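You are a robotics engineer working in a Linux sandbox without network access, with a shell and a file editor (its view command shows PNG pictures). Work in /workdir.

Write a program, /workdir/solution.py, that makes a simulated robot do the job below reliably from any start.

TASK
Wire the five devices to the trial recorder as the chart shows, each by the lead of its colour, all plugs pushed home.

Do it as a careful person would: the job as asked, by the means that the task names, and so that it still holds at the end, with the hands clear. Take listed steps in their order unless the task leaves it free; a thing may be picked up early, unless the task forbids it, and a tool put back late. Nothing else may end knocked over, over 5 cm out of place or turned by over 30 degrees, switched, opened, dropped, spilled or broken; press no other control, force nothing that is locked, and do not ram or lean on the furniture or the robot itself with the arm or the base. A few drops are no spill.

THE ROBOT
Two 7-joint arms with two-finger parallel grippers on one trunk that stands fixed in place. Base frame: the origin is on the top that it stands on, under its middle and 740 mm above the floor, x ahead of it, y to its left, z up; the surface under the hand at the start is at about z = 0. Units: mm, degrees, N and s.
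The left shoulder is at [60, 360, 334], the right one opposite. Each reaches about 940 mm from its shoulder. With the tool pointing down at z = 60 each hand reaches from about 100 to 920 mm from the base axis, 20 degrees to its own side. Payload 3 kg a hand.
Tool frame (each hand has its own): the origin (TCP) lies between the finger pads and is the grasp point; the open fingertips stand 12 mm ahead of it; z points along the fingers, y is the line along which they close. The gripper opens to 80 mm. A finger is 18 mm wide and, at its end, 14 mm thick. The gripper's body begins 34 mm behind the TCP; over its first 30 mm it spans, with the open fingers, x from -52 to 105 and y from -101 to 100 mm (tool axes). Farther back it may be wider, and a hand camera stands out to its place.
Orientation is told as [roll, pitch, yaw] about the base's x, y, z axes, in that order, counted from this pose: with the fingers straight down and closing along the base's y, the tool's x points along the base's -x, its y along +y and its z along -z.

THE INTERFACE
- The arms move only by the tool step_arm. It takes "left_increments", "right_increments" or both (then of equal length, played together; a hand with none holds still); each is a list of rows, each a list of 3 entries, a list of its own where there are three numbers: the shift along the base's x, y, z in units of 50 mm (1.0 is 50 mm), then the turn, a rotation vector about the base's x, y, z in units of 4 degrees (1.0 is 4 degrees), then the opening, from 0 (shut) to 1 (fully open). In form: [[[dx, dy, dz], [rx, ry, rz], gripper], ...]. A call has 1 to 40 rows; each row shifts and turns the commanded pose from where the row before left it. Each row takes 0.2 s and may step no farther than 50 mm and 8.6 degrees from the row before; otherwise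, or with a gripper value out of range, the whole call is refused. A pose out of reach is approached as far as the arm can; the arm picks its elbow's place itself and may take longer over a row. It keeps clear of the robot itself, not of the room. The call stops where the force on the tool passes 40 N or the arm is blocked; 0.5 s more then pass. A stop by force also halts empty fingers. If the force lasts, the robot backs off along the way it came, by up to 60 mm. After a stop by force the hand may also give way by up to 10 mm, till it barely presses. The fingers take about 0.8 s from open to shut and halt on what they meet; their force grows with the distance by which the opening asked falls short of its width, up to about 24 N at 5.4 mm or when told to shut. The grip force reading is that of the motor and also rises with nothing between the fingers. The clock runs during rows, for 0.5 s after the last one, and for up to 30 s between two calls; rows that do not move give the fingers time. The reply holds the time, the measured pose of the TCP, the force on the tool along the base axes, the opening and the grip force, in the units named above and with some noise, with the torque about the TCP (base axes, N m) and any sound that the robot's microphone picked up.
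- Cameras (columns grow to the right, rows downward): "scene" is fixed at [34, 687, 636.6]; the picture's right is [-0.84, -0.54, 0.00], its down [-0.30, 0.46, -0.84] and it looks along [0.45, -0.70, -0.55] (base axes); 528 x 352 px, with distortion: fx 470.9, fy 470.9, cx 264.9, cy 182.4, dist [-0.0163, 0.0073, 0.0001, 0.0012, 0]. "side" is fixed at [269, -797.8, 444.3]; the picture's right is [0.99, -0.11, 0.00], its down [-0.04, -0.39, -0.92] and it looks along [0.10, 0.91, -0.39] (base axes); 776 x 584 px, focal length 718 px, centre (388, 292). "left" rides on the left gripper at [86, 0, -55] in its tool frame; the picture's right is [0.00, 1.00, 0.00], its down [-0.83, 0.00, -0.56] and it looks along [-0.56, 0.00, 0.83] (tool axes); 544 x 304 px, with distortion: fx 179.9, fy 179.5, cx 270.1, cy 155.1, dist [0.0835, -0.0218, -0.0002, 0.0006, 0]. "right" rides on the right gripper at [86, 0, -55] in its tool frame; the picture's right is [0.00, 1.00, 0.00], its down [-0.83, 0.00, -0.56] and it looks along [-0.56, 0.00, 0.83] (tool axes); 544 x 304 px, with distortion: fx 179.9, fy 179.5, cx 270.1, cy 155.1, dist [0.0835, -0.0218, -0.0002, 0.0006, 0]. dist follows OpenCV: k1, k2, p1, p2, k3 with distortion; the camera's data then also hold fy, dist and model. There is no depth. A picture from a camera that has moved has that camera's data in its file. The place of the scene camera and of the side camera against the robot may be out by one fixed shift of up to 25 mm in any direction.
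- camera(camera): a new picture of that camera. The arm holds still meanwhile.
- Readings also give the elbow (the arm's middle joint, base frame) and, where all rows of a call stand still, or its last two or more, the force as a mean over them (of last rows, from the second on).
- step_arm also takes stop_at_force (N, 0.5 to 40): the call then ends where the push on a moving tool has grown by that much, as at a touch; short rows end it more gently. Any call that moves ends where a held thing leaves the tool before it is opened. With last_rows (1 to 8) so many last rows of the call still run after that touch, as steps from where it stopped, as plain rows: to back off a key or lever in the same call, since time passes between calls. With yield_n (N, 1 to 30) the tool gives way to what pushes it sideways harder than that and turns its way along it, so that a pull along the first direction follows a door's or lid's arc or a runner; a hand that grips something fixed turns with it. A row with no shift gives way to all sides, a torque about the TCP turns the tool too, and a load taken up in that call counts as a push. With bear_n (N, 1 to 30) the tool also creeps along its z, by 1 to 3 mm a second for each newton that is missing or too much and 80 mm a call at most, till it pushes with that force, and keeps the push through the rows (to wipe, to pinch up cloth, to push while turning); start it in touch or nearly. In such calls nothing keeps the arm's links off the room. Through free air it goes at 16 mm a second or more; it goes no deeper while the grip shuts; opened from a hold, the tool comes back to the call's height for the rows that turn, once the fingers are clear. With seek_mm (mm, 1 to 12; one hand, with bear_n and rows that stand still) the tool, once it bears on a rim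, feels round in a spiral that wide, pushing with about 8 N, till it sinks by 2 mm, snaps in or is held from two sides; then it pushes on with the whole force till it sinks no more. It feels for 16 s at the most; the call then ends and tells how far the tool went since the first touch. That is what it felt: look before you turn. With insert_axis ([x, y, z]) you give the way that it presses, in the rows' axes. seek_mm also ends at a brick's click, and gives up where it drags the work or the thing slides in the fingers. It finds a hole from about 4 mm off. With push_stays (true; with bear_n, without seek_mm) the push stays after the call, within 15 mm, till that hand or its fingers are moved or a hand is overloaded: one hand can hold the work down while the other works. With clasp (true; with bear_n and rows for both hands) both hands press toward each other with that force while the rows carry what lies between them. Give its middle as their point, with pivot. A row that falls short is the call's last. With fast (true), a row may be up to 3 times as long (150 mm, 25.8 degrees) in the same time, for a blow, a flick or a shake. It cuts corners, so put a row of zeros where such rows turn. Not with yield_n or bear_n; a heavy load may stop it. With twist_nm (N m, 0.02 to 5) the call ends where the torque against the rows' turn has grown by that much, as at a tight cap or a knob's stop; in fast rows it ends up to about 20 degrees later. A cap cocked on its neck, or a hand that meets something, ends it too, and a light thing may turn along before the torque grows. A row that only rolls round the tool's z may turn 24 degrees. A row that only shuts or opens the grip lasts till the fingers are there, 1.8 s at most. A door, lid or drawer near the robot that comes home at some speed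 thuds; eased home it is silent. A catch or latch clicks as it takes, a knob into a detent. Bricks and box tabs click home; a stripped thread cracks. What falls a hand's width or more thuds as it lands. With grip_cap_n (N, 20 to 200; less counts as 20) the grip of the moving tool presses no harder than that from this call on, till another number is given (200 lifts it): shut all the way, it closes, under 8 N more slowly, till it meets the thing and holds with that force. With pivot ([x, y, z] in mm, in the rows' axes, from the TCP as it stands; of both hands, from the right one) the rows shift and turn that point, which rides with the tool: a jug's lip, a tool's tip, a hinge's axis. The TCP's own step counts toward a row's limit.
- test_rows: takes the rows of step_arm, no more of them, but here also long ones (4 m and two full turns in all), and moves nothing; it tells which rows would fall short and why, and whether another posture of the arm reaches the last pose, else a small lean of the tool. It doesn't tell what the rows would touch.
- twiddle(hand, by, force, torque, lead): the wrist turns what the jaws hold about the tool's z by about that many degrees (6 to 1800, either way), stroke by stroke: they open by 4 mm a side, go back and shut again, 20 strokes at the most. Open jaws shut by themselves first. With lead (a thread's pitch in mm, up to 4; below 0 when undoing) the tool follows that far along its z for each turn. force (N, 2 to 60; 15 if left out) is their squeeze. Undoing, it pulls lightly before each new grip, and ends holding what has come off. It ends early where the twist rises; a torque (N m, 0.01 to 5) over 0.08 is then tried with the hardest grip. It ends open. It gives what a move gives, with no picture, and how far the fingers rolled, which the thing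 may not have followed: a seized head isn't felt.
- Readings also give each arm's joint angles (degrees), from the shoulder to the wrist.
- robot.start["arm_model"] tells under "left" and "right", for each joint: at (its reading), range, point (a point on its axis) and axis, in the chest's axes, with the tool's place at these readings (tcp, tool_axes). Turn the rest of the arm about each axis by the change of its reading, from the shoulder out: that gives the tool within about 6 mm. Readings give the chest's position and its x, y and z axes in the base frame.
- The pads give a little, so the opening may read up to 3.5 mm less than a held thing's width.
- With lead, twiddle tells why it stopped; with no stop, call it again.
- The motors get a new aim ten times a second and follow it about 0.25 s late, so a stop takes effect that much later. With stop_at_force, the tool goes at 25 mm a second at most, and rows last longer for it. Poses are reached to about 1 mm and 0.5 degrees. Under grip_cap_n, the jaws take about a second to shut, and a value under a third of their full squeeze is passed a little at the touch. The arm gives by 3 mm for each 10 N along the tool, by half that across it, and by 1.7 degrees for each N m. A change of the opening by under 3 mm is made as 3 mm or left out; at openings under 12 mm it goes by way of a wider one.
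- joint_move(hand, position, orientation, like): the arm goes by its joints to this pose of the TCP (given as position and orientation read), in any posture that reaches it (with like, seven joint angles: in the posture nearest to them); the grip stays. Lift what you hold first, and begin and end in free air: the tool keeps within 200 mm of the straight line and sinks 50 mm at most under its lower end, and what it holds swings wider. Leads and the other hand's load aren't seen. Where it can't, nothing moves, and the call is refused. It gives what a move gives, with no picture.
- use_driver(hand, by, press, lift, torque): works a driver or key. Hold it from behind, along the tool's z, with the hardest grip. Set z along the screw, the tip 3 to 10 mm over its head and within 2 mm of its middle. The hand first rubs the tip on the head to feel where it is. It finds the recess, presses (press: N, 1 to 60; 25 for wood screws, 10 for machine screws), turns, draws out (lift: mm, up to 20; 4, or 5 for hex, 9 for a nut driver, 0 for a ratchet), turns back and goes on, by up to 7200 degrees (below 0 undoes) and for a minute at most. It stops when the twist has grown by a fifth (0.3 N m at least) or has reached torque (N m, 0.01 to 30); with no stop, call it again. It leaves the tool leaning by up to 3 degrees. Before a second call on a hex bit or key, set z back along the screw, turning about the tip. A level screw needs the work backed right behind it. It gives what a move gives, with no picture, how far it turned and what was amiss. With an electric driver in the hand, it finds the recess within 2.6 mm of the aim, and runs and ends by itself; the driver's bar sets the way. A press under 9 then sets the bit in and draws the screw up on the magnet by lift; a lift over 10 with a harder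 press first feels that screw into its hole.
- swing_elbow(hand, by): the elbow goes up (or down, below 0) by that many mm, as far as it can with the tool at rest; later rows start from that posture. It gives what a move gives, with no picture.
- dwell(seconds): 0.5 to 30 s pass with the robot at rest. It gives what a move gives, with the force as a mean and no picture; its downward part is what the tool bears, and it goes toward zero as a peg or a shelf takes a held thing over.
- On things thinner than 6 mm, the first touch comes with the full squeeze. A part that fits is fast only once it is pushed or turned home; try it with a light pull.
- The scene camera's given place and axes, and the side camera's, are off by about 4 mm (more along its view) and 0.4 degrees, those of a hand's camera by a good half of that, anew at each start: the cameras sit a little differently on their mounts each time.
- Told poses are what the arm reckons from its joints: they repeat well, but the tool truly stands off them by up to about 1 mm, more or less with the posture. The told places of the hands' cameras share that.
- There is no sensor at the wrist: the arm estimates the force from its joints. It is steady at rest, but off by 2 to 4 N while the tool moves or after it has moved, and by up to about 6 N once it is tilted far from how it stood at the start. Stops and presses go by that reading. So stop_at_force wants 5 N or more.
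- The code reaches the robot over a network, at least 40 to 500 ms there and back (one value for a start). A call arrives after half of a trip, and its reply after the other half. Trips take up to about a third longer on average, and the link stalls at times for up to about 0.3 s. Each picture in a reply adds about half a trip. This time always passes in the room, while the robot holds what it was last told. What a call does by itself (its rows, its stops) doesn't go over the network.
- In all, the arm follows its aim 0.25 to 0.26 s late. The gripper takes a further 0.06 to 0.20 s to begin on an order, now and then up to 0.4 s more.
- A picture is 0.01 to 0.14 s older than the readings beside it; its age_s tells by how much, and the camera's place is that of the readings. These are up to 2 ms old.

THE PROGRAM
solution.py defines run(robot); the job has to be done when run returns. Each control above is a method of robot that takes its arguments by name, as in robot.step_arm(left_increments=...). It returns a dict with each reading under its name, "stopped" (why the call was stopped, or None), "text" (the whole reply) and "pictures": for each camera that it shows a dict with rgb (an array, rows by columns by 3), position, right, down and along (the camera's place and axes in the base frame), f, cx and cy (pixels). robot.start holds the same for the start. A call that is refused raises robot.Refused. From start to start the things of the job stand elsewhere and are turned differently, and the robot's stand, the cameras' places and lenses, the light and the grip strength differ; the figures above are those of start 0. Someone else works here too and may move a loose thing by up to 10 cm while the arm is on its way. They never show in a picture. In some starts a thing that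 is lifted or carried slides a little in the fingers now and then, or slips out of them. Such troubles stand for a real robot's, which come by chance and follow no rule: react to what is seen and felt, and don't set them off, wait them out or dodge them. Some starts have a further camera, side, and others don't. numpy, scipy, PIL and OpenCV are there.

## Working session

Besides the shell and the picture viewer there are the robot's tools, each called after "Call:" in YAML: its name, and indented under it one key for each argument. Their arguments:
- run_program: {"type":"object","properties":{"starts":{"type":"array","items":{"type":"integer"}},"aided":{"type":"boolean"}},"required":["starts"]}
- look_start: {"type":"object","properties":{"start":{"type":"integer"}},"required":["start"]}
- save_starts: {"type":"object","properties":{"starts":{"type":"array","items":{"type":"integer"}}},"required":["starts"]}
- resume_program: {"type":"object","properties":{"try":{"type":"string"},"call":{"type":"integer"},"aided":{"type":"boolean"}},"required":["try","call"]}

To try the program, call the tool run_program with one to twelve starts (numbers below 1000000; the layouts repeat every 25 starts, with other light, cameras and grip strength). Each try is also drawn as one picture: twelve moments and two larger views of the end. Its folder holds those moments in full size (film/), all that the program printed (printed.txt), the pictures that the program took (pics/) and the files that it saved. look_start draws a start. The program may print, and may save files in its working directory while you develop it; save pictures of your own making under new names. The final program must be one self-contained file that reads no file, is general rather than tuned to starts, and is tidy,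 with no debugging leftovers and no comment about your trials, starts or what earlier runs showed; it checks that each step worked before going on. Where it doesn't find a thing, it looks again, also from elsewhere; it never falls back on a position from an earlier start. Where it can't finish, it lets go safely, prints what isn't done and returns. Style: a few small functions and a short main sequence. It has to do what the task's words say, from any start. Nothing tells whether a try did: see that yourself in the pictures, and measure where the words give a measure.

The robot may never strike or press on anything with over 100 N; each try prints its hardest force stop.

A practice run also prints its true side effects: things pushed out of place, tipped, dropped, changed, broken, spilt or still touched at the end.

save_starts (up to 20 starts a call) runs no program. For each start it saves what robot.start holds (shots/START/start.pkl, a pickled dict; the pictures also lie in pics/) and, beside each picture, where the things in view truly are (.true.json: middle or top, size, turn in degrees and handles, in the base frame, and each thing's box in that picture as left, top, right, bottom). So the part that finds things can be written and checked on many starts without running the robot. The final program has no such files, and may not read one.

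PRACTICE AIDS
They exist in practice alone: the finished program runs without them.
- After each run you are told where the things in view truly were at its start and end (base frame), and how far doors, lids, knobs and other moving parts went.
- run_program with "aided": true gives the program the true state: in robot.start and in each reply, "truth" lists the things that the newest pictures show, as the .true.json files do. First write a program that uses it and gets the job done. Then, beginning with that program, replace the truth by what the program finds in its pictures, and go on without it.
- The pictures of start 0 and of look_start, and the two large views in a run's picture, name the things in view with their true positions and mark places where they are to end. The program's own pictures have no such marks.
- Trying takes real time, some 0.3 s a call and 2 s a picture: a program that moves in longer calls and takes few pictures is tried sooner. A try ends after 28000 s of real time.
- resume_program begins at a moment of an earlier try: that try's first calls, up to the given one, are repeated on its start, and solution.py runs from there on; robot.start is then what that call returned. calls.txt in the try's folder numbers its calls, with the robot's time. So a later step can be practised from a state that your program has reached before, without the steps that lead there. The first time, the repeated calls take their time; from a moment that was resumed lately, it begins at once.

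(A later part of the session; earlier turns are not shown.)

Call:
run_program:
  starts: [105,98,100,102,106,111,113,114,116,118,120,124]

```text
start 105: the program ran to its end; ended at 1105 s after 470 calls; force stops 0; side effects: none; picture: runs/039_start105/film.png
truly, at the start (base frame, mm): green lead middle [330.0, 196.0, 3.0]; green plug middle [464.0, 194.0, 8.0], turned -102.0 degrees; green plug middle [454.0, 147.0, 8.0], turned -102.0 degrees; blue lead middle [293.0, 350.0, 3.0]; blue plug middle [415.0, 322.0, 7.0], turned -114.0 degrees; blue plug middle [396.0, 278.0, 7.0], turned -114.0 degrees; orange lead middle [293.0, 65.0, 3.0]; orange plug middle [409.0, 16.0, 7.0], turned -124.0 degrees; orange plug middle [382.0, -24.0, 7.0], turned -124.0 degrees; red lead middle [329.0, -217.0, 3.0]; red plug middle [448.0, -277.0, 8.0], turned -126.0 degrees; red plug middle [421.0, -317.0, 8.0], turned -128.0 degrees; black lead middle [322.0, -136.0, 3.0]; black plug middle [443.0, -154.0, 6.0], turned -105.0 degrees; black plug middle [429.0, -200.0, 6.0], turned -110.0 degrees; wiring chart middle [733.0, 24.0, 173.0], turned -88.0 degrees
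truly, at the end (base frame, mm): green lead middle [411.0, 196.0, 20.0]; green plug middle [504.0, 355.0, 35.0], turned -90.0 degrees; green plug middle [504.0, 48.0, 35.0], turned -90.0 degrees; blue lead middle [395.0, 136.0, 15.0]; blue plug middle [495.0, 270.0, 35.0], turned -90.0 degrees; blue plug middle [496.0, 0.0, 35.0], turned -90.0 degrees; orange lead middle [375.0, 142.0, 17.0]; orange plug middle [496.0, 185.0, 35.0], turned -90.0 degrees; orange plug middle [496.0, 96.0, 35.0], turned -90.0 degrees; red lead middle [375.0, -144.0, 15.0]; red plug middle [504.0, -96.0, 35.0], turned -90.0 degrees; red plug middle [504.0, -195.0, 35.0], turned -91.0 degrees; black lead middle [395.0, -179.0, 18.0]; black plug middle [493.0, -48.0, 35.0], turned -90.0 degrees; black plug middle [493.0, -310.0, 35.0], turned -90.0 degrees; wiring chart middle [733.0, 24.0, 173.0], turned -88.0 degrees
cycles 18 calls 402 real 1534

start 98: the program ran to its end; ended at 1013 s after 420 calls; force stops 0; side effects: none; picture: runs/039_start98/film.png
truly, at the start (base frame, mm): green lead middle [313.0, 90.0, 3.0]; green plug middle [427.0, 160.0, 8.0], turned -69.0 degrees; green plug middle [445.0, 116.0, 8.0], turned -69.0 degrees; blue lead middle [349.0, 302.0, 3.0]; blue plug middle [469.0, 264.0, 7.0], turned -118.0 degrees; blue plug middle [447.0, 222.0, 7.0], turned -118.0 degrees; orange lead middle [321.0, -59.0, 3.0]; orange plug middle [443.0, -30.0, 7.0], turned -88.0 degrees; orange plug middle [445.0, -78.0, 7.0], turned -88.0 degrees; red lead middle [269.0, -334.0, 3.0]; red plug middle [384.0, -266.0, 8.0], turned -70.0 degrees; red plug middle [401.0, -311.0, 8.0], turned -70.0 degrees; black lead middle [301.0, -139.0, 3.0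]; black plug middle [424.0, -132.0, 6.0], turned -98.0 degrees; black plug middle [418.0, -179.0, 6.0], turned -98.0 degrees; wiring chart middle [731.0, 10.0, 173.0], turned -88.0 degrees
truly, at the end (base frame, mm): green lead middle [407.0, 197.0, 19.0]; green plug middle [504.0, 355.0, 35.0], turned -90.0 degrees; green plug middle [504.0, 48.0, 35.0], turned -90.0 degrees; blue lead middle [404.0, 144.0, 17.0]; blue plug middle [496.0, 270.0, 35.0], turned -90.0 degrees; blue plug middle [495.0, 0.0, 35.0], turned -90.0 degrees; orange lead middle [375.0, 143.0, 17.0]; orange plug middle [496.0, 185.0, 35.0], turned -90.0 degrees; orange plug middle [496.0, 96.0, 35.0], turned -90.0 degrees; red lead middle [375.0, -145.0, 16.0]; red plug middle [504.0, -96.0, 35.0], turned -90.0 degrees; red plug middle [504.0, -195.0, 35.0], turned -90.0 degrees; black lead middle [394.0, -178.0, 22.0]; black plug middle [494.0, -48.0, 35.0], turned -90.0 degrees; black plug middle [493.0, -310.0, 35.0], turned -90.0 degrees; wiring chart middle [731.0, 10.0, 173.0], turned -88.0 degrees
cycles 16 calls 360 real 1313

start 100: the program ran to its end; ended at 1247 s after 535 calls; force stops 0; side effects: none; picture: runs/039_start100/film.png
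truly, at the start (base frame, mm): green lead middle [236.0, 91.0, 3.0]; green plug middle [354.0, 154.0, 7.0], turned -71.0 degrees; green plug middle [368.0, 109.0, 8.0], turned -72.0 degrees; blue lead middle [336.0, 249.0, 3.0]; blue plug middle [461.0, 263.0, 7.0], turned -94.0 degrees; blue plug middle [457.0, 216.0, 7.0], turned -94.0 degrees; orange lead middle [350.0, 111.0, 3.0]; orange plug middle [474.0, 121.0, 7.0], turned -96.0 degrees; orange plug middle [470.0, 73.0, 7.0], turned -97.0 degrees; red lead middle [286.0, -201.0, 3.0]; red plug middle [409.0, -256.0, 8.0], turned -124.0 degrees; red plug middle [381.0, -296.0, 8.0], turned -124.0 degrees; black lead middle [356.0, -114.0, 3.0]; black plug middle [475.0, -148.0, 6.0], turned -117.0 degrees; black plug middle [453.0, -190.0, 6.0], turned -117.0 degrees; wiring chart middle [737.0, 15.0, 173.0], turned -89.0 degrees
truly, at the end (base frame, mm): green lead middle [407.0, 195.0, 17.0]; green plug middle [504.0, 355.0, 35.0], turned -90.0 degrees; green plug middle [504.0, 48.0, 35.0], turned -90.0 degrees; blue lead middle [399.0, 143.0, 16.0]; blue plug middle [496.0, 270.0, 35.0], turned -90.0 degrees; blue plug middle [495.0, 0.0, 35.0], turned -90.0 degrees; orange lead middle [377.0, 148.0, 14.0]; orange plug middle [495.0, 185.0, 35.0], turned -90.0 degrees; orange plug middle [495.0, 96.0, 35.0], turned -90.0 degrees; red lead middle [375.0, -143.0, 15.0]; red plug middle [504.0, -96.0, 35.0], turned -90.0 degrees; red plug middle [504.0, -195.0, 35.0], turned -90.0 degrees; black lead middle [394.0, -180.0, 18.0]; black plug middle [493.0, -48.0, 35.0], turned -89.0 degrees; black plug middle [493.0, -310.0, 35.0], turned -90.0 degrees; wiring chart middle [737.0, 15.0, 173.0], turned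 -89.0 degrees
cycles 24 calls 452 real 1712

start 102: the program ran to its end; ended at 1102 s after 460 calls; force stops 0; side effects: none; picture: runs/039_start102/film.png
truly, at the start (base frame, mm): green lead middle [233.0, 70.0, 3.0]; green plug middle [367.0, 73.0, 8.0], turned -99.0 degrees; green plug middle [359.0, 26.0, 8.0], turned -99.0 degrees; blue lead middle [220.0, 153.0, 3.0]; blue plug middle [340.0, 187.0, 7.0], turned -85.0 degrees; blue plug middle [344.0, 139.0, 7.0], turned -85.0 degrees; orange lead middle [278.0, -101.0, 3.0]; orange plug middle [390.0, -46.0, 7.0], turned -75.0 degrees; orange plug middle [403.0, -92.0, 7.0], turned -75.0 degrees; red lead middle [294.0, -285.0, 3.0]; red plug middle [423.0, -323.0, 8.0], turned -117.0 degrees; red plug middle [401.0, -366.0, 8.0], turned -117.0 degrees; black lead middle [217.0, -205.0, 3.0]; black plug middle [334.0, -165.0, 6.0], turned -82.0 degrees; black plug middle [341.0, -213.0, 6.0], turned -83.0 degrees; wiring chart middle [689.0, -65.0, 173.0], turned -90.0 degrees
truly, at the end (base frame, mm): green lead middle [358.0, 145.0, 18.0]; green plug middle [454.0, 305.0, 35.0], turned -90.0 degrees; green plug middle [454.0, -2.0, 35.0], turned -90.0 degrees; blue lead middle [352.0, 95.0, 17.0]; blue plug middle [445.0, 220.0, 35.0], turned -90.0 degrees; blue plug middle [445.0, -50.0, 35.0], turned -90.0 degrees; orange lead middle [325.0, 95.0, 17.0]; orange plug middle [445.0, 135.0, 35.0], turned -90.0 degrees; orange plug middle [446.0, 46.0, 35.0], turned -90.0 degrees; red lead middle [325.0, -193.0, 16.0]; red plug middle [454.0, -146.0, 35.0], turned -90.0 degrees; red plug middle [454.0, -245.0, 35.0], turned -91.0 degrees; black lead middle [345.0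, -229.0, 19.0]; black plug middle [443.0, -98.0, 35.0], turned -90.0 degrees; black plug middle [443.0, -360.0, 35.0], turned -90.0 degrees; wiring chart middle [689.0, -65.0, 173.0], turned -90.0 degrees
cycles 17 calls 389 real 1443

start 106: the program ran to its end; ended at 1406 s after 591 calls; force stops 2, the hardest at 40 N; side effects: none; picture: runs/039_start106/film.png
truly, at the start (base frame, mm): green lead middle [186.0, 42.0, 3.0]; green plug middle [320.0, 55.0, 8.0], turned -95.0 degrees; green plug middle [315.0, 7.0, 8.0], turned -95.0 degrees; blue lead middle [349.0, 118.0, 3.0]; blue plug middle [451.0, 191.0, 7.0], turned -65.0 degrees; blue plug middle [471.0, 147.0, 7.0], turned -65.0 degrees; orange lead middle [311.0, 34.0, 5.0]; orange plug middle [432.0, 12.0, 7.0], turned -113.0 degrees; orange plug middle [413.0, -32.0, 7.0], turned -113.0 degrees; red lead middle [194.0, -212.0, 6.0]; red plug middle [327.0, -212.0, 8.0], turned -100.0 degrees; red plug middle [315.0, -272.0, 7.0], turned -115.0 degrees; black lead middle [268.0, -182.0, 3.0]; black plug middle [363.0, -106.0, 6.0], turned -67.0 degrees; black plug middle [391.0, -150.0, 6.0], turned -65.0 degrees; wiring chart middle [726.0, 17.0, 173.0], turned -89.0 degrees
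truly, at the end (base frame, mm): green lead middle [407.0, 201.0, 22.0]; green plug middle [504.0, 355.0, 35.0], turned -90.0 degrees; green plug middle [504.0, 48.0, 35.0], turned -91.0 degrees; blue lead middle [396.0, 135.0, 18.0]; blue plug middle [496.0, 270.0, 35.0], turned -90.0 degrees; blue plug middle [496.0, 0.0, 35.0], turned -90.0 degrees; orange lead middle [376.0, 145.0, 15.0]; orange plug middle [496.0, 185.0, 35.0], turned -90.0 degrees; orange plug middle [496.0, 96.0, 35.0], turned -90.0 degrees; red lead middle [426.0, -207.0, 24.0]; red plug middle [504.0, -96.0, 35.0], turned -90.0 degrees; red plug middle [504.0, -195.0, 35.0], turned -89.0 degrees; black lead middle [433.0, -279.0, 19.0]; black plug middle [418.0, -257.0, 15.0], turned 79.0 degrees; black plug middle [493.0, -310.0, 34.0], turned -90.0 degrees; wiring chart middle [726.0, 17.0, 173.0], turned -89.0 degrees
Not done: the black plug is not home in the recorder's SCREEN socket.
cycles 23 calls 486 real 2011

start 111: the program ran to its end; ended at 1194 s after 507 calls; force stops 1, the hardest at 40 N; side effects: none; picture: runs/039_start111/film.png
truly, at the start (base frame, mm): green lead middle [312.0, 266.0, 4.0]; green plug middle [440.0, 247.0, 8.0], turned -114.0 degrees; green plug middle [430.0, 192.0, 8.0], turned -110.0 degrees; blue lead middle [358.0, 273.0, 4.0]; blue plug middle [455.0, 351.0, 7.0], turned -60.0 degrees; blue plug middle [478.0, 309.0, 7.0], turned -61.0 degrees; orange lead middle [305.0, 53.0, 3.0]; orange plug middle [413.0, 114.0, 7.0], turned -71.0 degrees; orange plug middle [430.0, 69.0, 7.0], turned -71.0 degrees; red lead middle [342.0, -169.0, 3.0]; red plug middle [469.0, -212.0, 8.0], turned -119.0 degrees; red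 plug middle [445.0, -254.0, 8.0], turned -119.0 degrees; black lead middle [243.0, -26.0, 3.0]; black plug middle [366.0, -11.0, 6.0], turned -93.0 degrees; black plug middle [362.0, -59.0, 6.0], turned -96.0 degrees; wiring chart middle [729.0, 43.0, 173.0], turned -91.0 degrees
truly, at the end (base frame, mm): green lead middle [419.0, 248.0, 23.0]; green plug middle [504.0, 405.0, 35.0], turned -90.0 degrees; green plug middle [504.0, 98.0, 35.0], turned -91.0 degrees; blue lead middle [398.0, 183.0, 19.0]; blue plug middle [496.0, 320.0, 35.0], turned -90.0 degrees; blue plug middle [496.0, 50.0, 35.0], turned -90.0 degrees; orange lead middle [375.0, 194.0, 15.0]; orange plug middle [496.0, 235.0, 35.0], turned -90.0 degrees; orange plug middle [495.0, 146.0, 35.0], turned -90.0 degrees; red lead middle [376.0, -89.0, 15.0]; red plug middle [504.0, -46.0, 35.0], turned -90.0 degrees; red plug middle [504.0, -145.0, 35.0], turned -90.0 degrees; black lead middle [395.0, -128.0, 18.0]; black plug middle [494.0, 2.0, 35.0], turned -90.0 degrees; black plug middle [493.0, -260.0, 35.0], turned -90.0 degrees; wiring chart middle [729.0, 43.0, 173.0], turned -91.0 degrees
cycles 20 calls 427 real 1632

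start 113: the program ran to its end; ended at 987 s after 439 calls; force stops 0; side effects: none; picture: runs/039_start113/film.png
truly, at the start (base frame, mm): green lead middle [335.0, -44.0, 3.0]; green plug middle [455.0, 15.0, 8.0], turned -74.0 degrees; green plug middle [468.0, -31.0, 8.0], turned -74.0 degrees; blue lead middle [257.0, 95.0, 3.0]; blue plug middle [347.0, 183.0, 7.0], turned -57.0 degrees; blue plug middle [373.0, 143.0, 7.0], turned -57.0 degrees; orange lead middle [363.0, -199.0, 7.0]; orange plug middle [459.0, -122.0, 7.0], turned -63.0 degrees; orange plug middle [481.0, -165.0, 7.0], turned -63.0 degrees; red lead middle [266.0, -382.0, 3.0]; red plug middle [388.0, -328.0, 8.0], turned -76.0 degrees; red plug middle [400.0, -375.0, 8.0], turned -76.0 degrees; black lead middle [262.0, -195.0, 2.0]; black plug middle [382.0, -169.0, 6.0], turned -89.0 degrees; black plug middle [383.0, -217.0, 6.0], turned -89.0 degrees; wiring chart middle [740.0, -109.0, 173.0], turned -90.0 degrees
truly, at the end (base frame, mm): green lead middle [408.0, 102.0, 17.0]; green plug middle [504.0, 255.0, 35.0], turned -90.0 degrees; green plug middle [504.0, -52.0, 35.0], turned -91.0 degrees; blue lead middle [395.0, 35.0, 24.0]; blue plug middle [495.0, 170.0, 35.0], turned -90.0 degrees; blue plug middle [496.0, -100.0, 35.0], turned -90.0 degrees; orange lead middle [376.0, 32.0, 17.0]; orange plug middle [495.0, 85.0, 35.0], turned -90.0 degrees; orange plug middle [495.0, -4.0, 35.0], turned -90.0 degrees; red lead middle [375.0, -247.0, 15.0]; red plug middle [504.0, -196.0, 35.0], turned -90.0 degrees; red plug middle [504.0, -295.0, 35.0], turned -90.0 degrees; black lead middle [394.0, -281.0, 21.0]; black plug middle [493.0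, -148.0, 35.0], turned -90.0 degrees; black plug middle [494.0, -410.0, 35.0], turned -90.0 degrees; wiring chart middle [740.0, -109.0, 173.0], turned -90.0 degrees
cycles 17 calls 375 real 1288

start 114: the program ran to its end; ended at 1195 s after 504 calls; force stops 0; side effects: none; picture: runs/039_start114/film.png
truly, at the start (base frame, mm): green lead middle [311.0, 153.0, 3.0]; green plug middle [436.0, 201.0, 8.0], turned -79.0 degrees; green plug middle [444.0, 154.0, 8.0], turned -79.0 degrees; blue lead middle [310.0, 254.0, 3.0]; blue plug middle [403.0, 338.0, 7.0], turned -59.0 degrees; blue plug middle [428.0, 297.0, 7.0], turned -59.0 degrees; orange lead middle [343.0, -58.0, 3.0]; orange plug middle [454.0, -6.0, 7.0], turned -70.0 degrees; orange plug middle [470.0, -51.0, 7.0], turned -70.0 degrees; red lead middle [332.0, -245.0, 4.0]; red plug middle [458.0, -285.0, 7.0], turned -117.0 degrees; red plug middle [440.0, -327.0, 7.0], turned -122.0 degrees; black lead middle [282.0, -160.0, 3.0]; black plug middle [383.0, -88.0, 6.0], turned -65.0 degrees; black plug middle [401.0, -132.0, 6.0], turned -69.0 degrees; wiring chart middle [730.0, -77.0, 173.0], turned -90.0 degrees
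truly, at the end (base frame, mm): green lead middle [426.0, 196.0, 18.0]; green plug middle [504.0, 355.0, 35.0], turned -90.0 degrees; green plug middle [504.0, 48.0, 35.0], turned -89.0 degrees; blue lead middle [398.0, 133.0, 20.0]; blue plug middle [495.0, 270.0, 35.0], turned -90.0 degrees; blue plug middle [495.0, 0.0, 35.0], turned -90.0 degrees; orange lead middle [376.0, 151.0, 16.0]; orange plug middle [496.0, 185.0, 35.0], turned -90.0 degrees; orange plug middle [496.0, 96.0, 35.0], turned -90.0 degrees; red lead middle [458.0, -226.0, 28.0]; red plug middle [504.0, -96.0, 35.0], turned -90.0 degrees; red plug middle [504.0, -195.0, 35.0], turned -90.0 degrees; black lead middle [425.0, -190.0, 19.0]; black plug middle [493.0, -48.0, 34.0], turned -89.0 degrees; black plug middle [493.0, -310.0, 34.0], turned -90.0 degrees; wiring chart middle [730.0, -77.0, 173.0], turned -90.0 degrees
cycles 21 calls 430 real 1744

start 116: the program ran to its end; ended at 2422 s after 1053 calls; force stops 0; side effects: none; picture: runs/039_start116/film.png
truly, at the start (base frame, mm): green lead middle [297.0, 117.0, 3.0]; green plug middle [431.0, 116.0, 8.0], turned -101.0 degrees; green plug middle [422.0, 69.0, 8.0], turned -101.0 degrees; blue lead middle [309.0, 184.0, 3.0]; blue plug middle [431.0, 215.0, 7.0], turned -86.0 degrees; blue plug middle [434.0, 167.0, 7.0], turned -86.0 degrees; orange lead middle [309.0, -20.0, 3.0]; orange plug middle [427.0, 21.0, 7.0], turned -82.0 degrees; orange plug middle [434.0, -26.0, 7.0], turned -82.0 degrees; red lead middle [303.0, -315.0, 3.0]; red plug middle [436.0, -335.0, 8.0], turned -109.0 degrees; red plug middle [420.0, -381.0, 8.0], turned -109.0 degrees; black lead middle [365.0, -169.0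, 3.0]; black plug middle [484.0, -199.0, 6.0], turned -116.0 degrees; black plug middle [464.0, -243.0, 6.0], turned -116.0 degrees; wiring chart middle [730.0, -104.0, 173.0], turned -92.0 degrees
truly, at the end (base frame, mm): green lead middle [409.0, 102.0, 23.0]; green plug middle [504.0, 255.0, 35.0], turned -90.0 degrees; green plug middle [504.0, -52.0, 35.0], turned -91.0 degrees; blue lead middle [396.0, 34.0, 20.0]; blue plug middle [495.0, 170.0, 35.0], turned -89.0 degrees; blue plug middle [495.0, -100.0, 35.0], turned -90.0 degrees; orange lead middle [375.0, 40.0, 14.0]; orange plug middle [495.0, 85.0, 35.0], turned -90.0 degrees; orange plug middle [496.0, -4.0, 35.0], turned -90.0 degrees; red lead middle [379.0, -253.0, 13.0]; red plug middle [504.0, -196.0, 35.0], turned -90.0 degrees; red plug middle [504.0, -295.0, 35.0], turned -90.0 degrees; black lead middle [426.0, -297.0, 23.0]; black plug middle [493.0, -148.0, 35.0], turned -90.0 degrees; black plug middle [493.0, -410.0, 36.0], turned -90.0 degrees; wiring chart middle [730.0, -104.0, 173.0], turned -92.0 degrees
cycles 60 calls 800 real 3260

start 118: the program ran to its end; ended at 2648 s after 1212 calls; force stops 0; side effects: none; picture: runs/039_start118/film.png
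truly, at the start (base frame, mm): green lead middle [281.0, 179.0, 4.0]; green plug middle [413.0, 201.0, 7.0], turned -91.0 degrees; green plug middle [411.0, 153.0, 7.0], turned -93.0 degrees; blue lead middle [362.0, 282.0, 3.0]; blue plug middle [463.0, 357.0, 7.0], turned -65.0 degrees; blue plug middle [483.0, 314.0, 7.0], turned -64.0 degrees; orange lead middle [344.0, 103.0, 4.0]; orange plug middle [463.0, 63.0, 7.0], turned -115.0 degrees; orange plug middle [440.0, 21.0, 7.0], turned -121.0 degrees; red lead middle [288.0, -208.0, 4.0]; red plug middle [408.0, -264.0, 8.0], turned -128.0 degrees; red plug middle [382.0, -305.0, 8.0], turned -125.0 degrees; black lead middle [329.0, -229.0, 3.0]; black plug middle [420.0, -147.0, 6.0], turned -60.0 degrees; black plug middle [446.0, -189.0, 6.0], turned -60.0 degrees; wiring chart middle [733.0, 0.0, 173.0], turned -90.0 degrees
truly, at the end (base frame, mm): green lead middle [408.0, 206.0, 19.0]; green plug middle [504.0, 355.0, 35.0], turned -90.0 degrees; green plug middle [504.0, 48.0, 35.0], turned -91.0 degrees; blue lead middle [396.0, 135.0, 20.0]; blue plug middle [496.0, 270.0, 35.0], turned -90.0 degrees; blue plug middle [495.0, 0.0, 35.0], turned -90.0 degrees; orange lead middle [375.0, 141.0, 13.0]; orange plug middle [495.0, 185.0, 35.0], turned -90.0 degrees; orange plug middle [495.0, 96.0, 35.0], turned -90.0 degrees; red lead middle [396.0, -125.0, 18.0]; red plug middle [504.0, -96.0, 35.0], turned -90.0 degrees; red plug middle [504.0, -195.0, 35.0], turned -90.0 degrees; black lead middle [399.0, -115.0, 20.0]; black plug middle [493.0, -48.0, 35.0], turned -90.0 degrees; black plug middle [416.0, -251.0, 13.0], turned -174.0 degrees; wiring chart middle [733.0, 0.0, 173.0], turned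 -90.0 degrees
Not done: the black plug is not home in the device's SCREEN socket.
cycles 73 calls 874 real 3580

start 120: the program ran to its end; ended at 1080 s after 468 calls; force stops 0; side effects: none; picture: runs/039_start120/film.png
truly, at the start (base frame, mm): green lead middle [309.0, 170.0, 3.0]; green plug middle [442.0, 165.0, 8.0], turned -103.0 degrees; green plug middle [432.0, 118.0, 8.0], turned -103.0 degrees; blue lead middle [268.0, 357.0, 3.0]; blue plug middle [384.0, 308.0, 7.0], turned -124.0 degrees; blue plug middle [357.0, 268.0, 7.0], turned -124.0 degrees; orange lead middle [251.0, 41.0, 4.0]; orange plug middle [377.0, 52.0, 7.0], turned -96.0 degrees; orange plug middle [369.0, -2.0, 7.0], turned -99.0 degrees; red lead middle [224.0, -202.0, 3.0]; red plug middle [354.0, -234.0, 8.0], turned -114.0 degrees; red plug middle [335.0, -278.0, 8.0], turned -114.0 degrees; black lead middle [366.0, -7.0, 3.0]; black plug middle [481.0, -54.0, 6.0], turned -124.0 degrees; black plug middle [452.0, -93.0, 6.0], turned -122.0 degrees; wiring chart middle [736.0, 32.0, 173.0], turned -88.0 degrees
truly, at the end (base frame, mm): green lead middle [412.0, 195.0, 19.0]; green plug middle [504.0, 355.0, 35.0], turned -90.0 degrees; green plug middle [504.0, 48.0, 35.0], turned -90.0 degrees; blue lead middle [396.0, 138.0, 16.0]; blue plug middle [495.0, 270.0, 35.0], turned -90.0 degrees; blue plug middle [496.0, 0.0, 35.0], turned -90.0 degrees; orange lead middle [375.0, 139.0, 17.0]; orange plug middle [496.0, 185.0, 35.0], turned -90.0 degrees; orange plug middle [496.0, 96.0, 35.0], turned -90.0 degrees; red lead middle [375.0, -141.0, 15.0]; red plug middle [504.0, -96.0, 35.0], turned -91.0 degrees; red plug middle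 [504.0, -195.0, 35.0], turned -90.0 degrees; black lead middle [396.0, -179.0, 18.0]; black plug middle [494.0, -48.0, 35.0], turned -90.0 degrees; black plug middle [493.0, -310.0, 35.0], turned -90.0 degrees; wiring chart middle [736.0, 32.0, 173.0], turned -88.0 degrees
cycles 19 calls 399 real 1520

start 124: the program ran to its end; ended at 1316 s after 538 calls; force stops 0; side effects: none; picture: runs/039_start124/film.png
truly, at the start (base frame, mm): green lead middle [272.0, 152.0, 3.0]; green plug middle [392.0, 211.0, 8.0], turned -74.0 degrees; green plug middle [405.0, 165.0, 8.0], turned -74.0 degrees; blue lead middle [281.0, 265.0, 3.0]; blue plug middle [392.0, 324.0, 7.0], turned -72.0 degrees; blue plug middle [406.0, 279.0, 7.0], turned -73.0 degrees; orange lead middle [309.0, 68.0, 3.0]; orange plug middle [433.0, 83.0, 7.0], turned -94.0 degrees; orange plug middle [430.0, 35.0, 7.0], turned -94.0 degrees; red lead middle [200.0, -185.0, 3.0]; red plug middle [332.0, -208.0, 8.0], turned -110.0 degrees; red plug middle [315.0, -254.0, 8.0], turned -110.0 degrees; black lead middle [337.0, -61.0, 3.0]; black plug middle [460.0, -73.0, 6.0], turned -107.0 degrees; black plug middle [446.0, -119.0, 6.0], turned -107.0 degrees; wiring chart middle [737.0, 14.0, 173.0], turned -92.0 degrees
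truly, at the end (base frame, mm): green lead middle [406.0, 199.0, 18.0]; green plug middle [504.0, 355.0, 35.0], turned -90.0 degrees; green plug middle [504.0, 48.0, 35.0], turned -90.0 degrees; blue lead middle [403.0, 152.0, 23.0]; blue plug middle [496.0, 270.0, 35.0], turned -90.0 degrees; blue plug middle [495.0, 0.0, 35.0], turned -90.0 degrees; orange lead middle [381.0, 119.0, 13.0]; orange plug middle [495.0, 185.0, 35.0], turned -90.0 degrees; orange plug middle [496.0, 96.0, 35.0], turned -90.0 degrees; red lead middle [375.0, -143.0, 16.0]; red plug middle [504.0, -96.0, 35.0], turned -91.0 degrees; red plug middle [504.0, -195.0, 35.0], turned -91.0 degrees; black lead middle [395.0, -178.0, 19.0]; black plug middle [494.0, -48.0, 35.0], turned -90.0 degrees; black plug middle [493.0, -310.0, 35.0], turned -90.0 degrees; wiring chart middle [737.0, 14.0, 173.0], turned -92.0 degrees
cycles 23 calls 458 real 1785
```

```bash
cd /workdir; python sm.py 039_start106 039_start116 039_start118 | cut -c1-150 | awk '{k=$0; sub(/^p[0-9]+/,"",k); gsub(/[-0-9.,]+/,"",k); if(k==p){n++; if(n<2)print; else if(n==2) print "   ..."} else {n=0; print}; p=k}'
```

```text
== runs/039_start106
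  ok: p8:ora(430,13)>(442,88) devCAM recCAM devHEAT
p20 h3/3 views4 found10 l ora (411,-30) y-26 s0 l10 h16 c0 recHEAT w16.2 ok
p25 h4/4 views4 found10 l red (317,-209) y-10 s0 l10 h11 c103 ~aside w13.8 lay(414,-192)
p30 h4/4 views4 found10 r bla (362,-105) y23 s0 l10 h16 c0 recSCREEN w20.0 ok
p35 h5/5 views4 found10 r bla (415,-159) y-18 s-12 l10 h26 c746 devSCREEN w20.3 NOTIN lay(422,-120)
p40 h5/5 l bla (434,-119) y8 s0 l6 h154 c251 ~devSCREEN back130 w2.6 !force(210,9,42) NOTAKE
p42 h4/5 PrSCR
p44 h5/5 views4 found10 l red (271,-244) y-68 s0 l16 h26 c233 devSTOP w13.4 ok
p49 h6/6 views4 found10 r red (418,-99) y-18 s0 l10 h16 c0 recSTOP back32 w13.8 NOTIN lay(390,-128)
p54 h6/6 r bla (393,-68) y56 s0 l27 h16 c295 ~aside back23 w21.4 NOTAKE
p57 h6/6 r bla (396,-66) y56 s50 l6 h54 c0 ~aside !force(374,-98,23) NOTAKE
p60 h6/6 views4 found10 r red (389,-122) y2 s0 l10 h16 c17 recSTOP w13.4 ok
p65 h7/7 views4 found10 r bla (397,-66) y59 s0 l10 h16 c279 devSCREEN w20.3 POP !force(477,-306,47) !force(478,-310,51) ok
p70 h7/7 views4 found10 r gre (314,58) y-12 s0 l6 h54 c8 ~devMIC back83 w2.4 lay(234,84)
p75 h7/7 l bla (435,-240) y-6 s-50 l6 h94 c60 ~recSCREEN back99 w3.4 !force(349,-268,16) NOTAKE
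p79 h6/7 views4 found10 PdSCR
  ok: recMIC devMIC
p89 h9/9 views4 found10 PdMIC PdCAM PdHEA PrHEA PrMIC PrCAM PrSTO PdSTO PdSCR
p93 h9/9 views4 found10
== runs/039_start116
  ok: p8:gre(412,70)>(310,112) devHEAT recHEAT
p17 h2/2 r bla (484,-199) y-28 s0 l6 h64 c0 ~aside w2.9 lay(422,-160)
  ok: recSTOP devSTOP recSCREEN
p29 h5/5 l bla (458,-242) y-12 s0 l6 h194 c0 ~devSCREEN back130 w3.0 !force(257,-163,16) !force(251,-164,31) NOTAKE
p31 h4/5 PrSCR
p33 h5/5 l bla (417,-236) y-31 s0 l6 h114 c12 ~devSCREEN back102 w3.0 NOTAKE
p35 h5/5 l gre (349,124) y-16 s0 l10 h11 c276 ~aside !force(351,122,22) NOTAKE
  ok: recCAM p41:blu(427,194)>(422,192)~
p44 h6/6 l blu (408,177) y57 s-12 l22 h26 c0 devCAM w16.3 NOSNAP
p47 h6/7 SNAP PdCAM
p49 h7/7 r bla (249,82) y152 s180 l10 h16 c794 ~devSCREEN back23 w20.1 !force(229,41,16) lay(230,40)
  ok: p52:bla(203,33)>(194,16)~ p55:bla(185,20)>(186,-28)~ p58:bla(177,-24)>(206,-64)~ p63:bla(197,-64)>(250,-84)~ p66:bla(237,-83)>(290,-112)~
p69 h6/7 PrSCR
p71 h7/7 l gre (339,120) y-24 s0 l10 h26 c0 devMIC back20 w13.7 ok
p74 h8/8 r gre (329,85) y-8 s0 l6 h54 c0 ~recMIC back59 w2.9 lay(262,116)
  ok: recMIC
p80 h8/9 PrSCR
  ok: p82:bla(276,-127)>(326,-144)~
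p85 h9/9 r bla (318,-175) y-172 s0 l6 h104 c0 ~devSCREEN back70 w3.0 NOTAKE
p88 h9/9 r bla (286,-168) y-172 s0 l6 h94 c0 ~devSCREEN back70 w3.0 NOTAKE
  ok: p91:bla(253,-135)>(294,-68)~
p94 h9/9 r bla (280,-89) y133 s180 l6 h54 c0 ~devSCREEN !force(305,-115,14) w2.9 lay(270,-36)
p97 h9/9 r bla (269,-38) y100 s-12 l10 h16 c0 devSCREEN w20.1 !arm_w(378,-277,89) NOTIN !arm_w(368,-256,89) lay(242,-16)
p100 h9/9 views6 found10 r bla (373,-229) y100 s-50 l6 h84 c40 ~devSCREEN back70 w2.7 NOTAKE
p107 h9/9 views4 found10 AIMFAIL r bla (424,-303) yaw-68 hold16
p112 h9/9 views4 found10 AIMFAIL r bla (424,-303) yaw-68 hold16
   ...
p132 h9/9 views4 found10 r bla (426,-297) y103 s-50 l6 h84 c224 ~devSCREEN back70 w0.0 NOTAKE
p138 h9/9 views4 found10 r bla (406,-306) y-73 s0 l6 h54 c18 ~devSCREEN back38 !force(396,-268,31) NOTAKE
p145 h9/9 views4 found10 r bla (403,-305) y-77 s0 l6 h54 c24 ~devSCREEN back41 !force(395,-266,31) NOTAKE
p151 h9/9 views4 found10 r bla (403,-301) y-77 s28 l10 h16 c600 devSCREEN back32 w4.6 NOTAKE
p157 h9/9 r bla (383,-280) y112 s-28 l10 h16 c617 devSCREEN !force(384,-282,19) NOTAKE
p160 h9/9 r bla (383,-281) y112 s-28 l10 h16 c557 devSCREEN !force(383,-283,19) NOTAKE
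   ...
p172 h9/9 r bla (382,-281) y113 s-28 l10 h16 c726 devSCREEN !force(382,-280,18) w20.3 NOSNAP
p175 h9/9 AIMFAIL r bla (434,-336) yaw77 hold64
p178 h9/9 AIMFAIL r bla (435,-336) yaw77 hold54
p181 h9/9 PdMIC PdCAM PdHEA PrHEA PrMIC PrCAM PrSCR PrSTO PdSTO
p183 h9/9 AIMFAIL r bla (434,-336) yaw77 hold64
p186 h9/9 AIMFAIL r bla (434,-336) yaw77 hold64
   ...
p201 h9/9 r bla (435,-336) y78 s-50 l6 h54 c500 ~devSCREEN back10 w4.6 lay(422,-396)
  ok: devSCREEN
p207 h10/10
== runs/039_start118
  ok: p8:red(399,-257)>(454,-236) recSCREEN p14:bla(453,-194)>(422,-160)~ devSCREEN p20:gre(402,201)>(410,220) p23:gre(400,152)>(406,148)
p26 h1/2 PdSCR
  ok: devHEAT recHEAT
p34 h4/4 r gre (411,221) y3 s0 l6 h64 c87 ~aside back47 w2.3 lay(326,228)
  ok: recCAM devCAM recMIC
p46 h7/7 r gre (376,206) y20 s-25 l6 h154 c0 ~devMIC back130 w2.9 NOTAKE
p48 h7/7 l gre (276,118) y74 s-12 l10 h26 c28 devMIC back29 w13.5 ok
  ok: devSTOP
p54 h9/9 l red (462,-307) y-30 s25 l6 h164 c61 ~recSTOP back130 w3.4 !force(350,-203,15) NOTAKE
p56 h9/9 l red (460,-306) y-39 s0 l6 h164 c132 ~recSTOP back130 w4.2 !force(351,-199,16) NOTAKE
   ...
p60 h9/9 r red (447,-304) y-46 s0 l6 h154 c0 ~recSTOP back130 w3.9 !force(358,-195,15) NOTAKE
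p62 h9/9 r red (445,-302) y-47 s0 l6 h134 c145 ~recSTOP back130 w3.9 !force(379,-199,18) NOTAKE
p65 h9/9 r red (443,-301) y-52 s28 l10 h16 c600 recSTOP back44 w13.7 POP ok
p68 h9/9 r bla (458,-219) y-101 s0 l6 h194 c676 ~devSCREEN back130 w3.6 !force(433,-101,16) NOTAKE
p70 h9/9 r bla (450,-241) y-66 s50 l6 h144 c662 ~devSCREEN back95 w3.4 !force(434,-104,17) NOTAKE
p72 h9/9 views4 found10 AIMFAIL r bla (408,-235) yaw-95 hold16
p78 h9/9 views4 found10 AIMFAIL r bla (408,-234) yaw-96 hold16
   ...
p113 h8/9 views4 found10 PrSTO
p117 h9/9 views4 found10 AIMFAIL r bla (408,-230) yaw-98 hold16
p123 h9/9 views4 found10 AIMFAIL r bla (408,-230) yaw-99 hold16
p129 h8/9 views4 found10 PrSCR
p133 h9/9 views4 found10 AIMFAIL r bla (408,-230) yaw-99 hold16
p139 h9/9 views4 found10 AIMFAIL r bla (408,-231) yaw-99 hold16
   ...
p157 h9/9 views4 found10 AIMFAIL l bla (408,-231) yaw-99 hold16
p163 h9/9 views4 found10 AIMFAIL l bla (408,-230) yaw-99 hold16
p169 h9/9 views4 found10 AIMFAIL r bla (408,-231) yaw-99 hold16
p175 h9/9 views4 found10 AIMFAIL r bla (408,-231) yaw-99 hold16
p181 h9/9 views4 found10 r bla (408,-230) y-99 s50 l6 h144 c600 ~devSCREEN back96 w3.2 !force(435,-97,17) NOTAKE
p185 h9/9 AIMFAIL r bla (393,-221) yaw90 hold16
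p188 h9/9 AIMFAIL r bla (393,-221) yaw91 hold16
   ...
p194 h9/9 r bla (393,-220) y90 s0 l6 h54 c0 ~devSCREEN w0.0 NOTAKE
p197 h9/9 AIMFAIL r bla (393,-220) yaw89 hold16
p200 h9/9 AIMFAIL r bla (393,-220) yaw89 hold16
p203 h9/9 r bla (393,-221) y89 s0 l6 h54 c0 ~devSCREEN w0.0 NOTAKE
p206 h9/9 PdMIC PdCAM PdHEA PrHEA PrMIC PrCAM PrSCR PrSTO !held_(466,-194,38) !held_(465,-194,38) PdSTO
p208 h9/9 r bla (395,-221) y-116 s28 l16 h16 c0 devSCREEN w11.4 TIP-1 NOTAKE
p212 h9/9 r bla (387,-219) y-111 s12 l27 h26 c0 devSCREEN back23 w11.2 TIP1 NOTAKE
p215 h9/9 r bla (390,-224) y-115 s28 l22 h16 c409 devSCREEN back23 w11.4 TIP-1 NOTAKE
p218 h9/9 l bla (386,-235) y-95 s12 l27 h21 c0 devSCREEN w11.4 TIP1 NOTAKE
p221 h9/9 r bla (399,-233) y95 s-50 l6 h54 c275 ~devSCREEN w0.0 NOTAKE
p225 h9/9 r bla (400,-228) y-107 s28 l16 h16 c0 devSCREEN w22.5 NOTAKE
p228 h9/9 r bla (404,-218) y76 s0 l6 h54 c10 ~devSCREEN w3.6 lay(406,-228)
p232 h9/9 r bla (399,-223) y-171 s180 l6 h54 c106 ~devSCREEN w0.0 NOTAKE
p235 h9/9 AIMFAIL r bla (396,-221) yaw-168 hold16
p238 h9/9 AIMFAIL r bla (399,-220) yaw39 hold26
p242 h9/9 r bla (396,-220) y-168 s180 l6 h54 c94 ~devSCREEN w0.0 NOTAKE
p245 h9/9 r bla (391,-217) y-172 s180 l6 h54 c19 ~devSCREEN w0.0 NOTAKE
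   ...
p251 h9/9 r bla (385,-203) y-135 s180 l10 h16 c600 ~devSCREEN w11.4 TIP1 NOTAKE
p255 h9/9 AIMFAIL r bla (372,-200) yaw-179 hold16
p258 h9/9 r bla (372,-200) y-179 s180 l6 h54 c175 ~devSCREEN w0.0 NOTAKE
p261 h9/9 AIMFAIL r bla (365,-195) yaw-169 hold16
p264 h9/9 AIMFAIL r bla (364,-195) yaw-168 hold16
p267 h9/9 r bla (367,-192) y-165 s180 l6 h54 c91 ~devSCREEN w2.3 lay(366,-196)
p270 h9/9 AIMFAIL l bla (345,-201) yaw-143 hold16
p273 h9/9 r bla (348,-197) y-141 s180 l6 h54 c0 ~devSCREEN w2.3 lay(418,-268)
p276 h9/9 views4 found10
```

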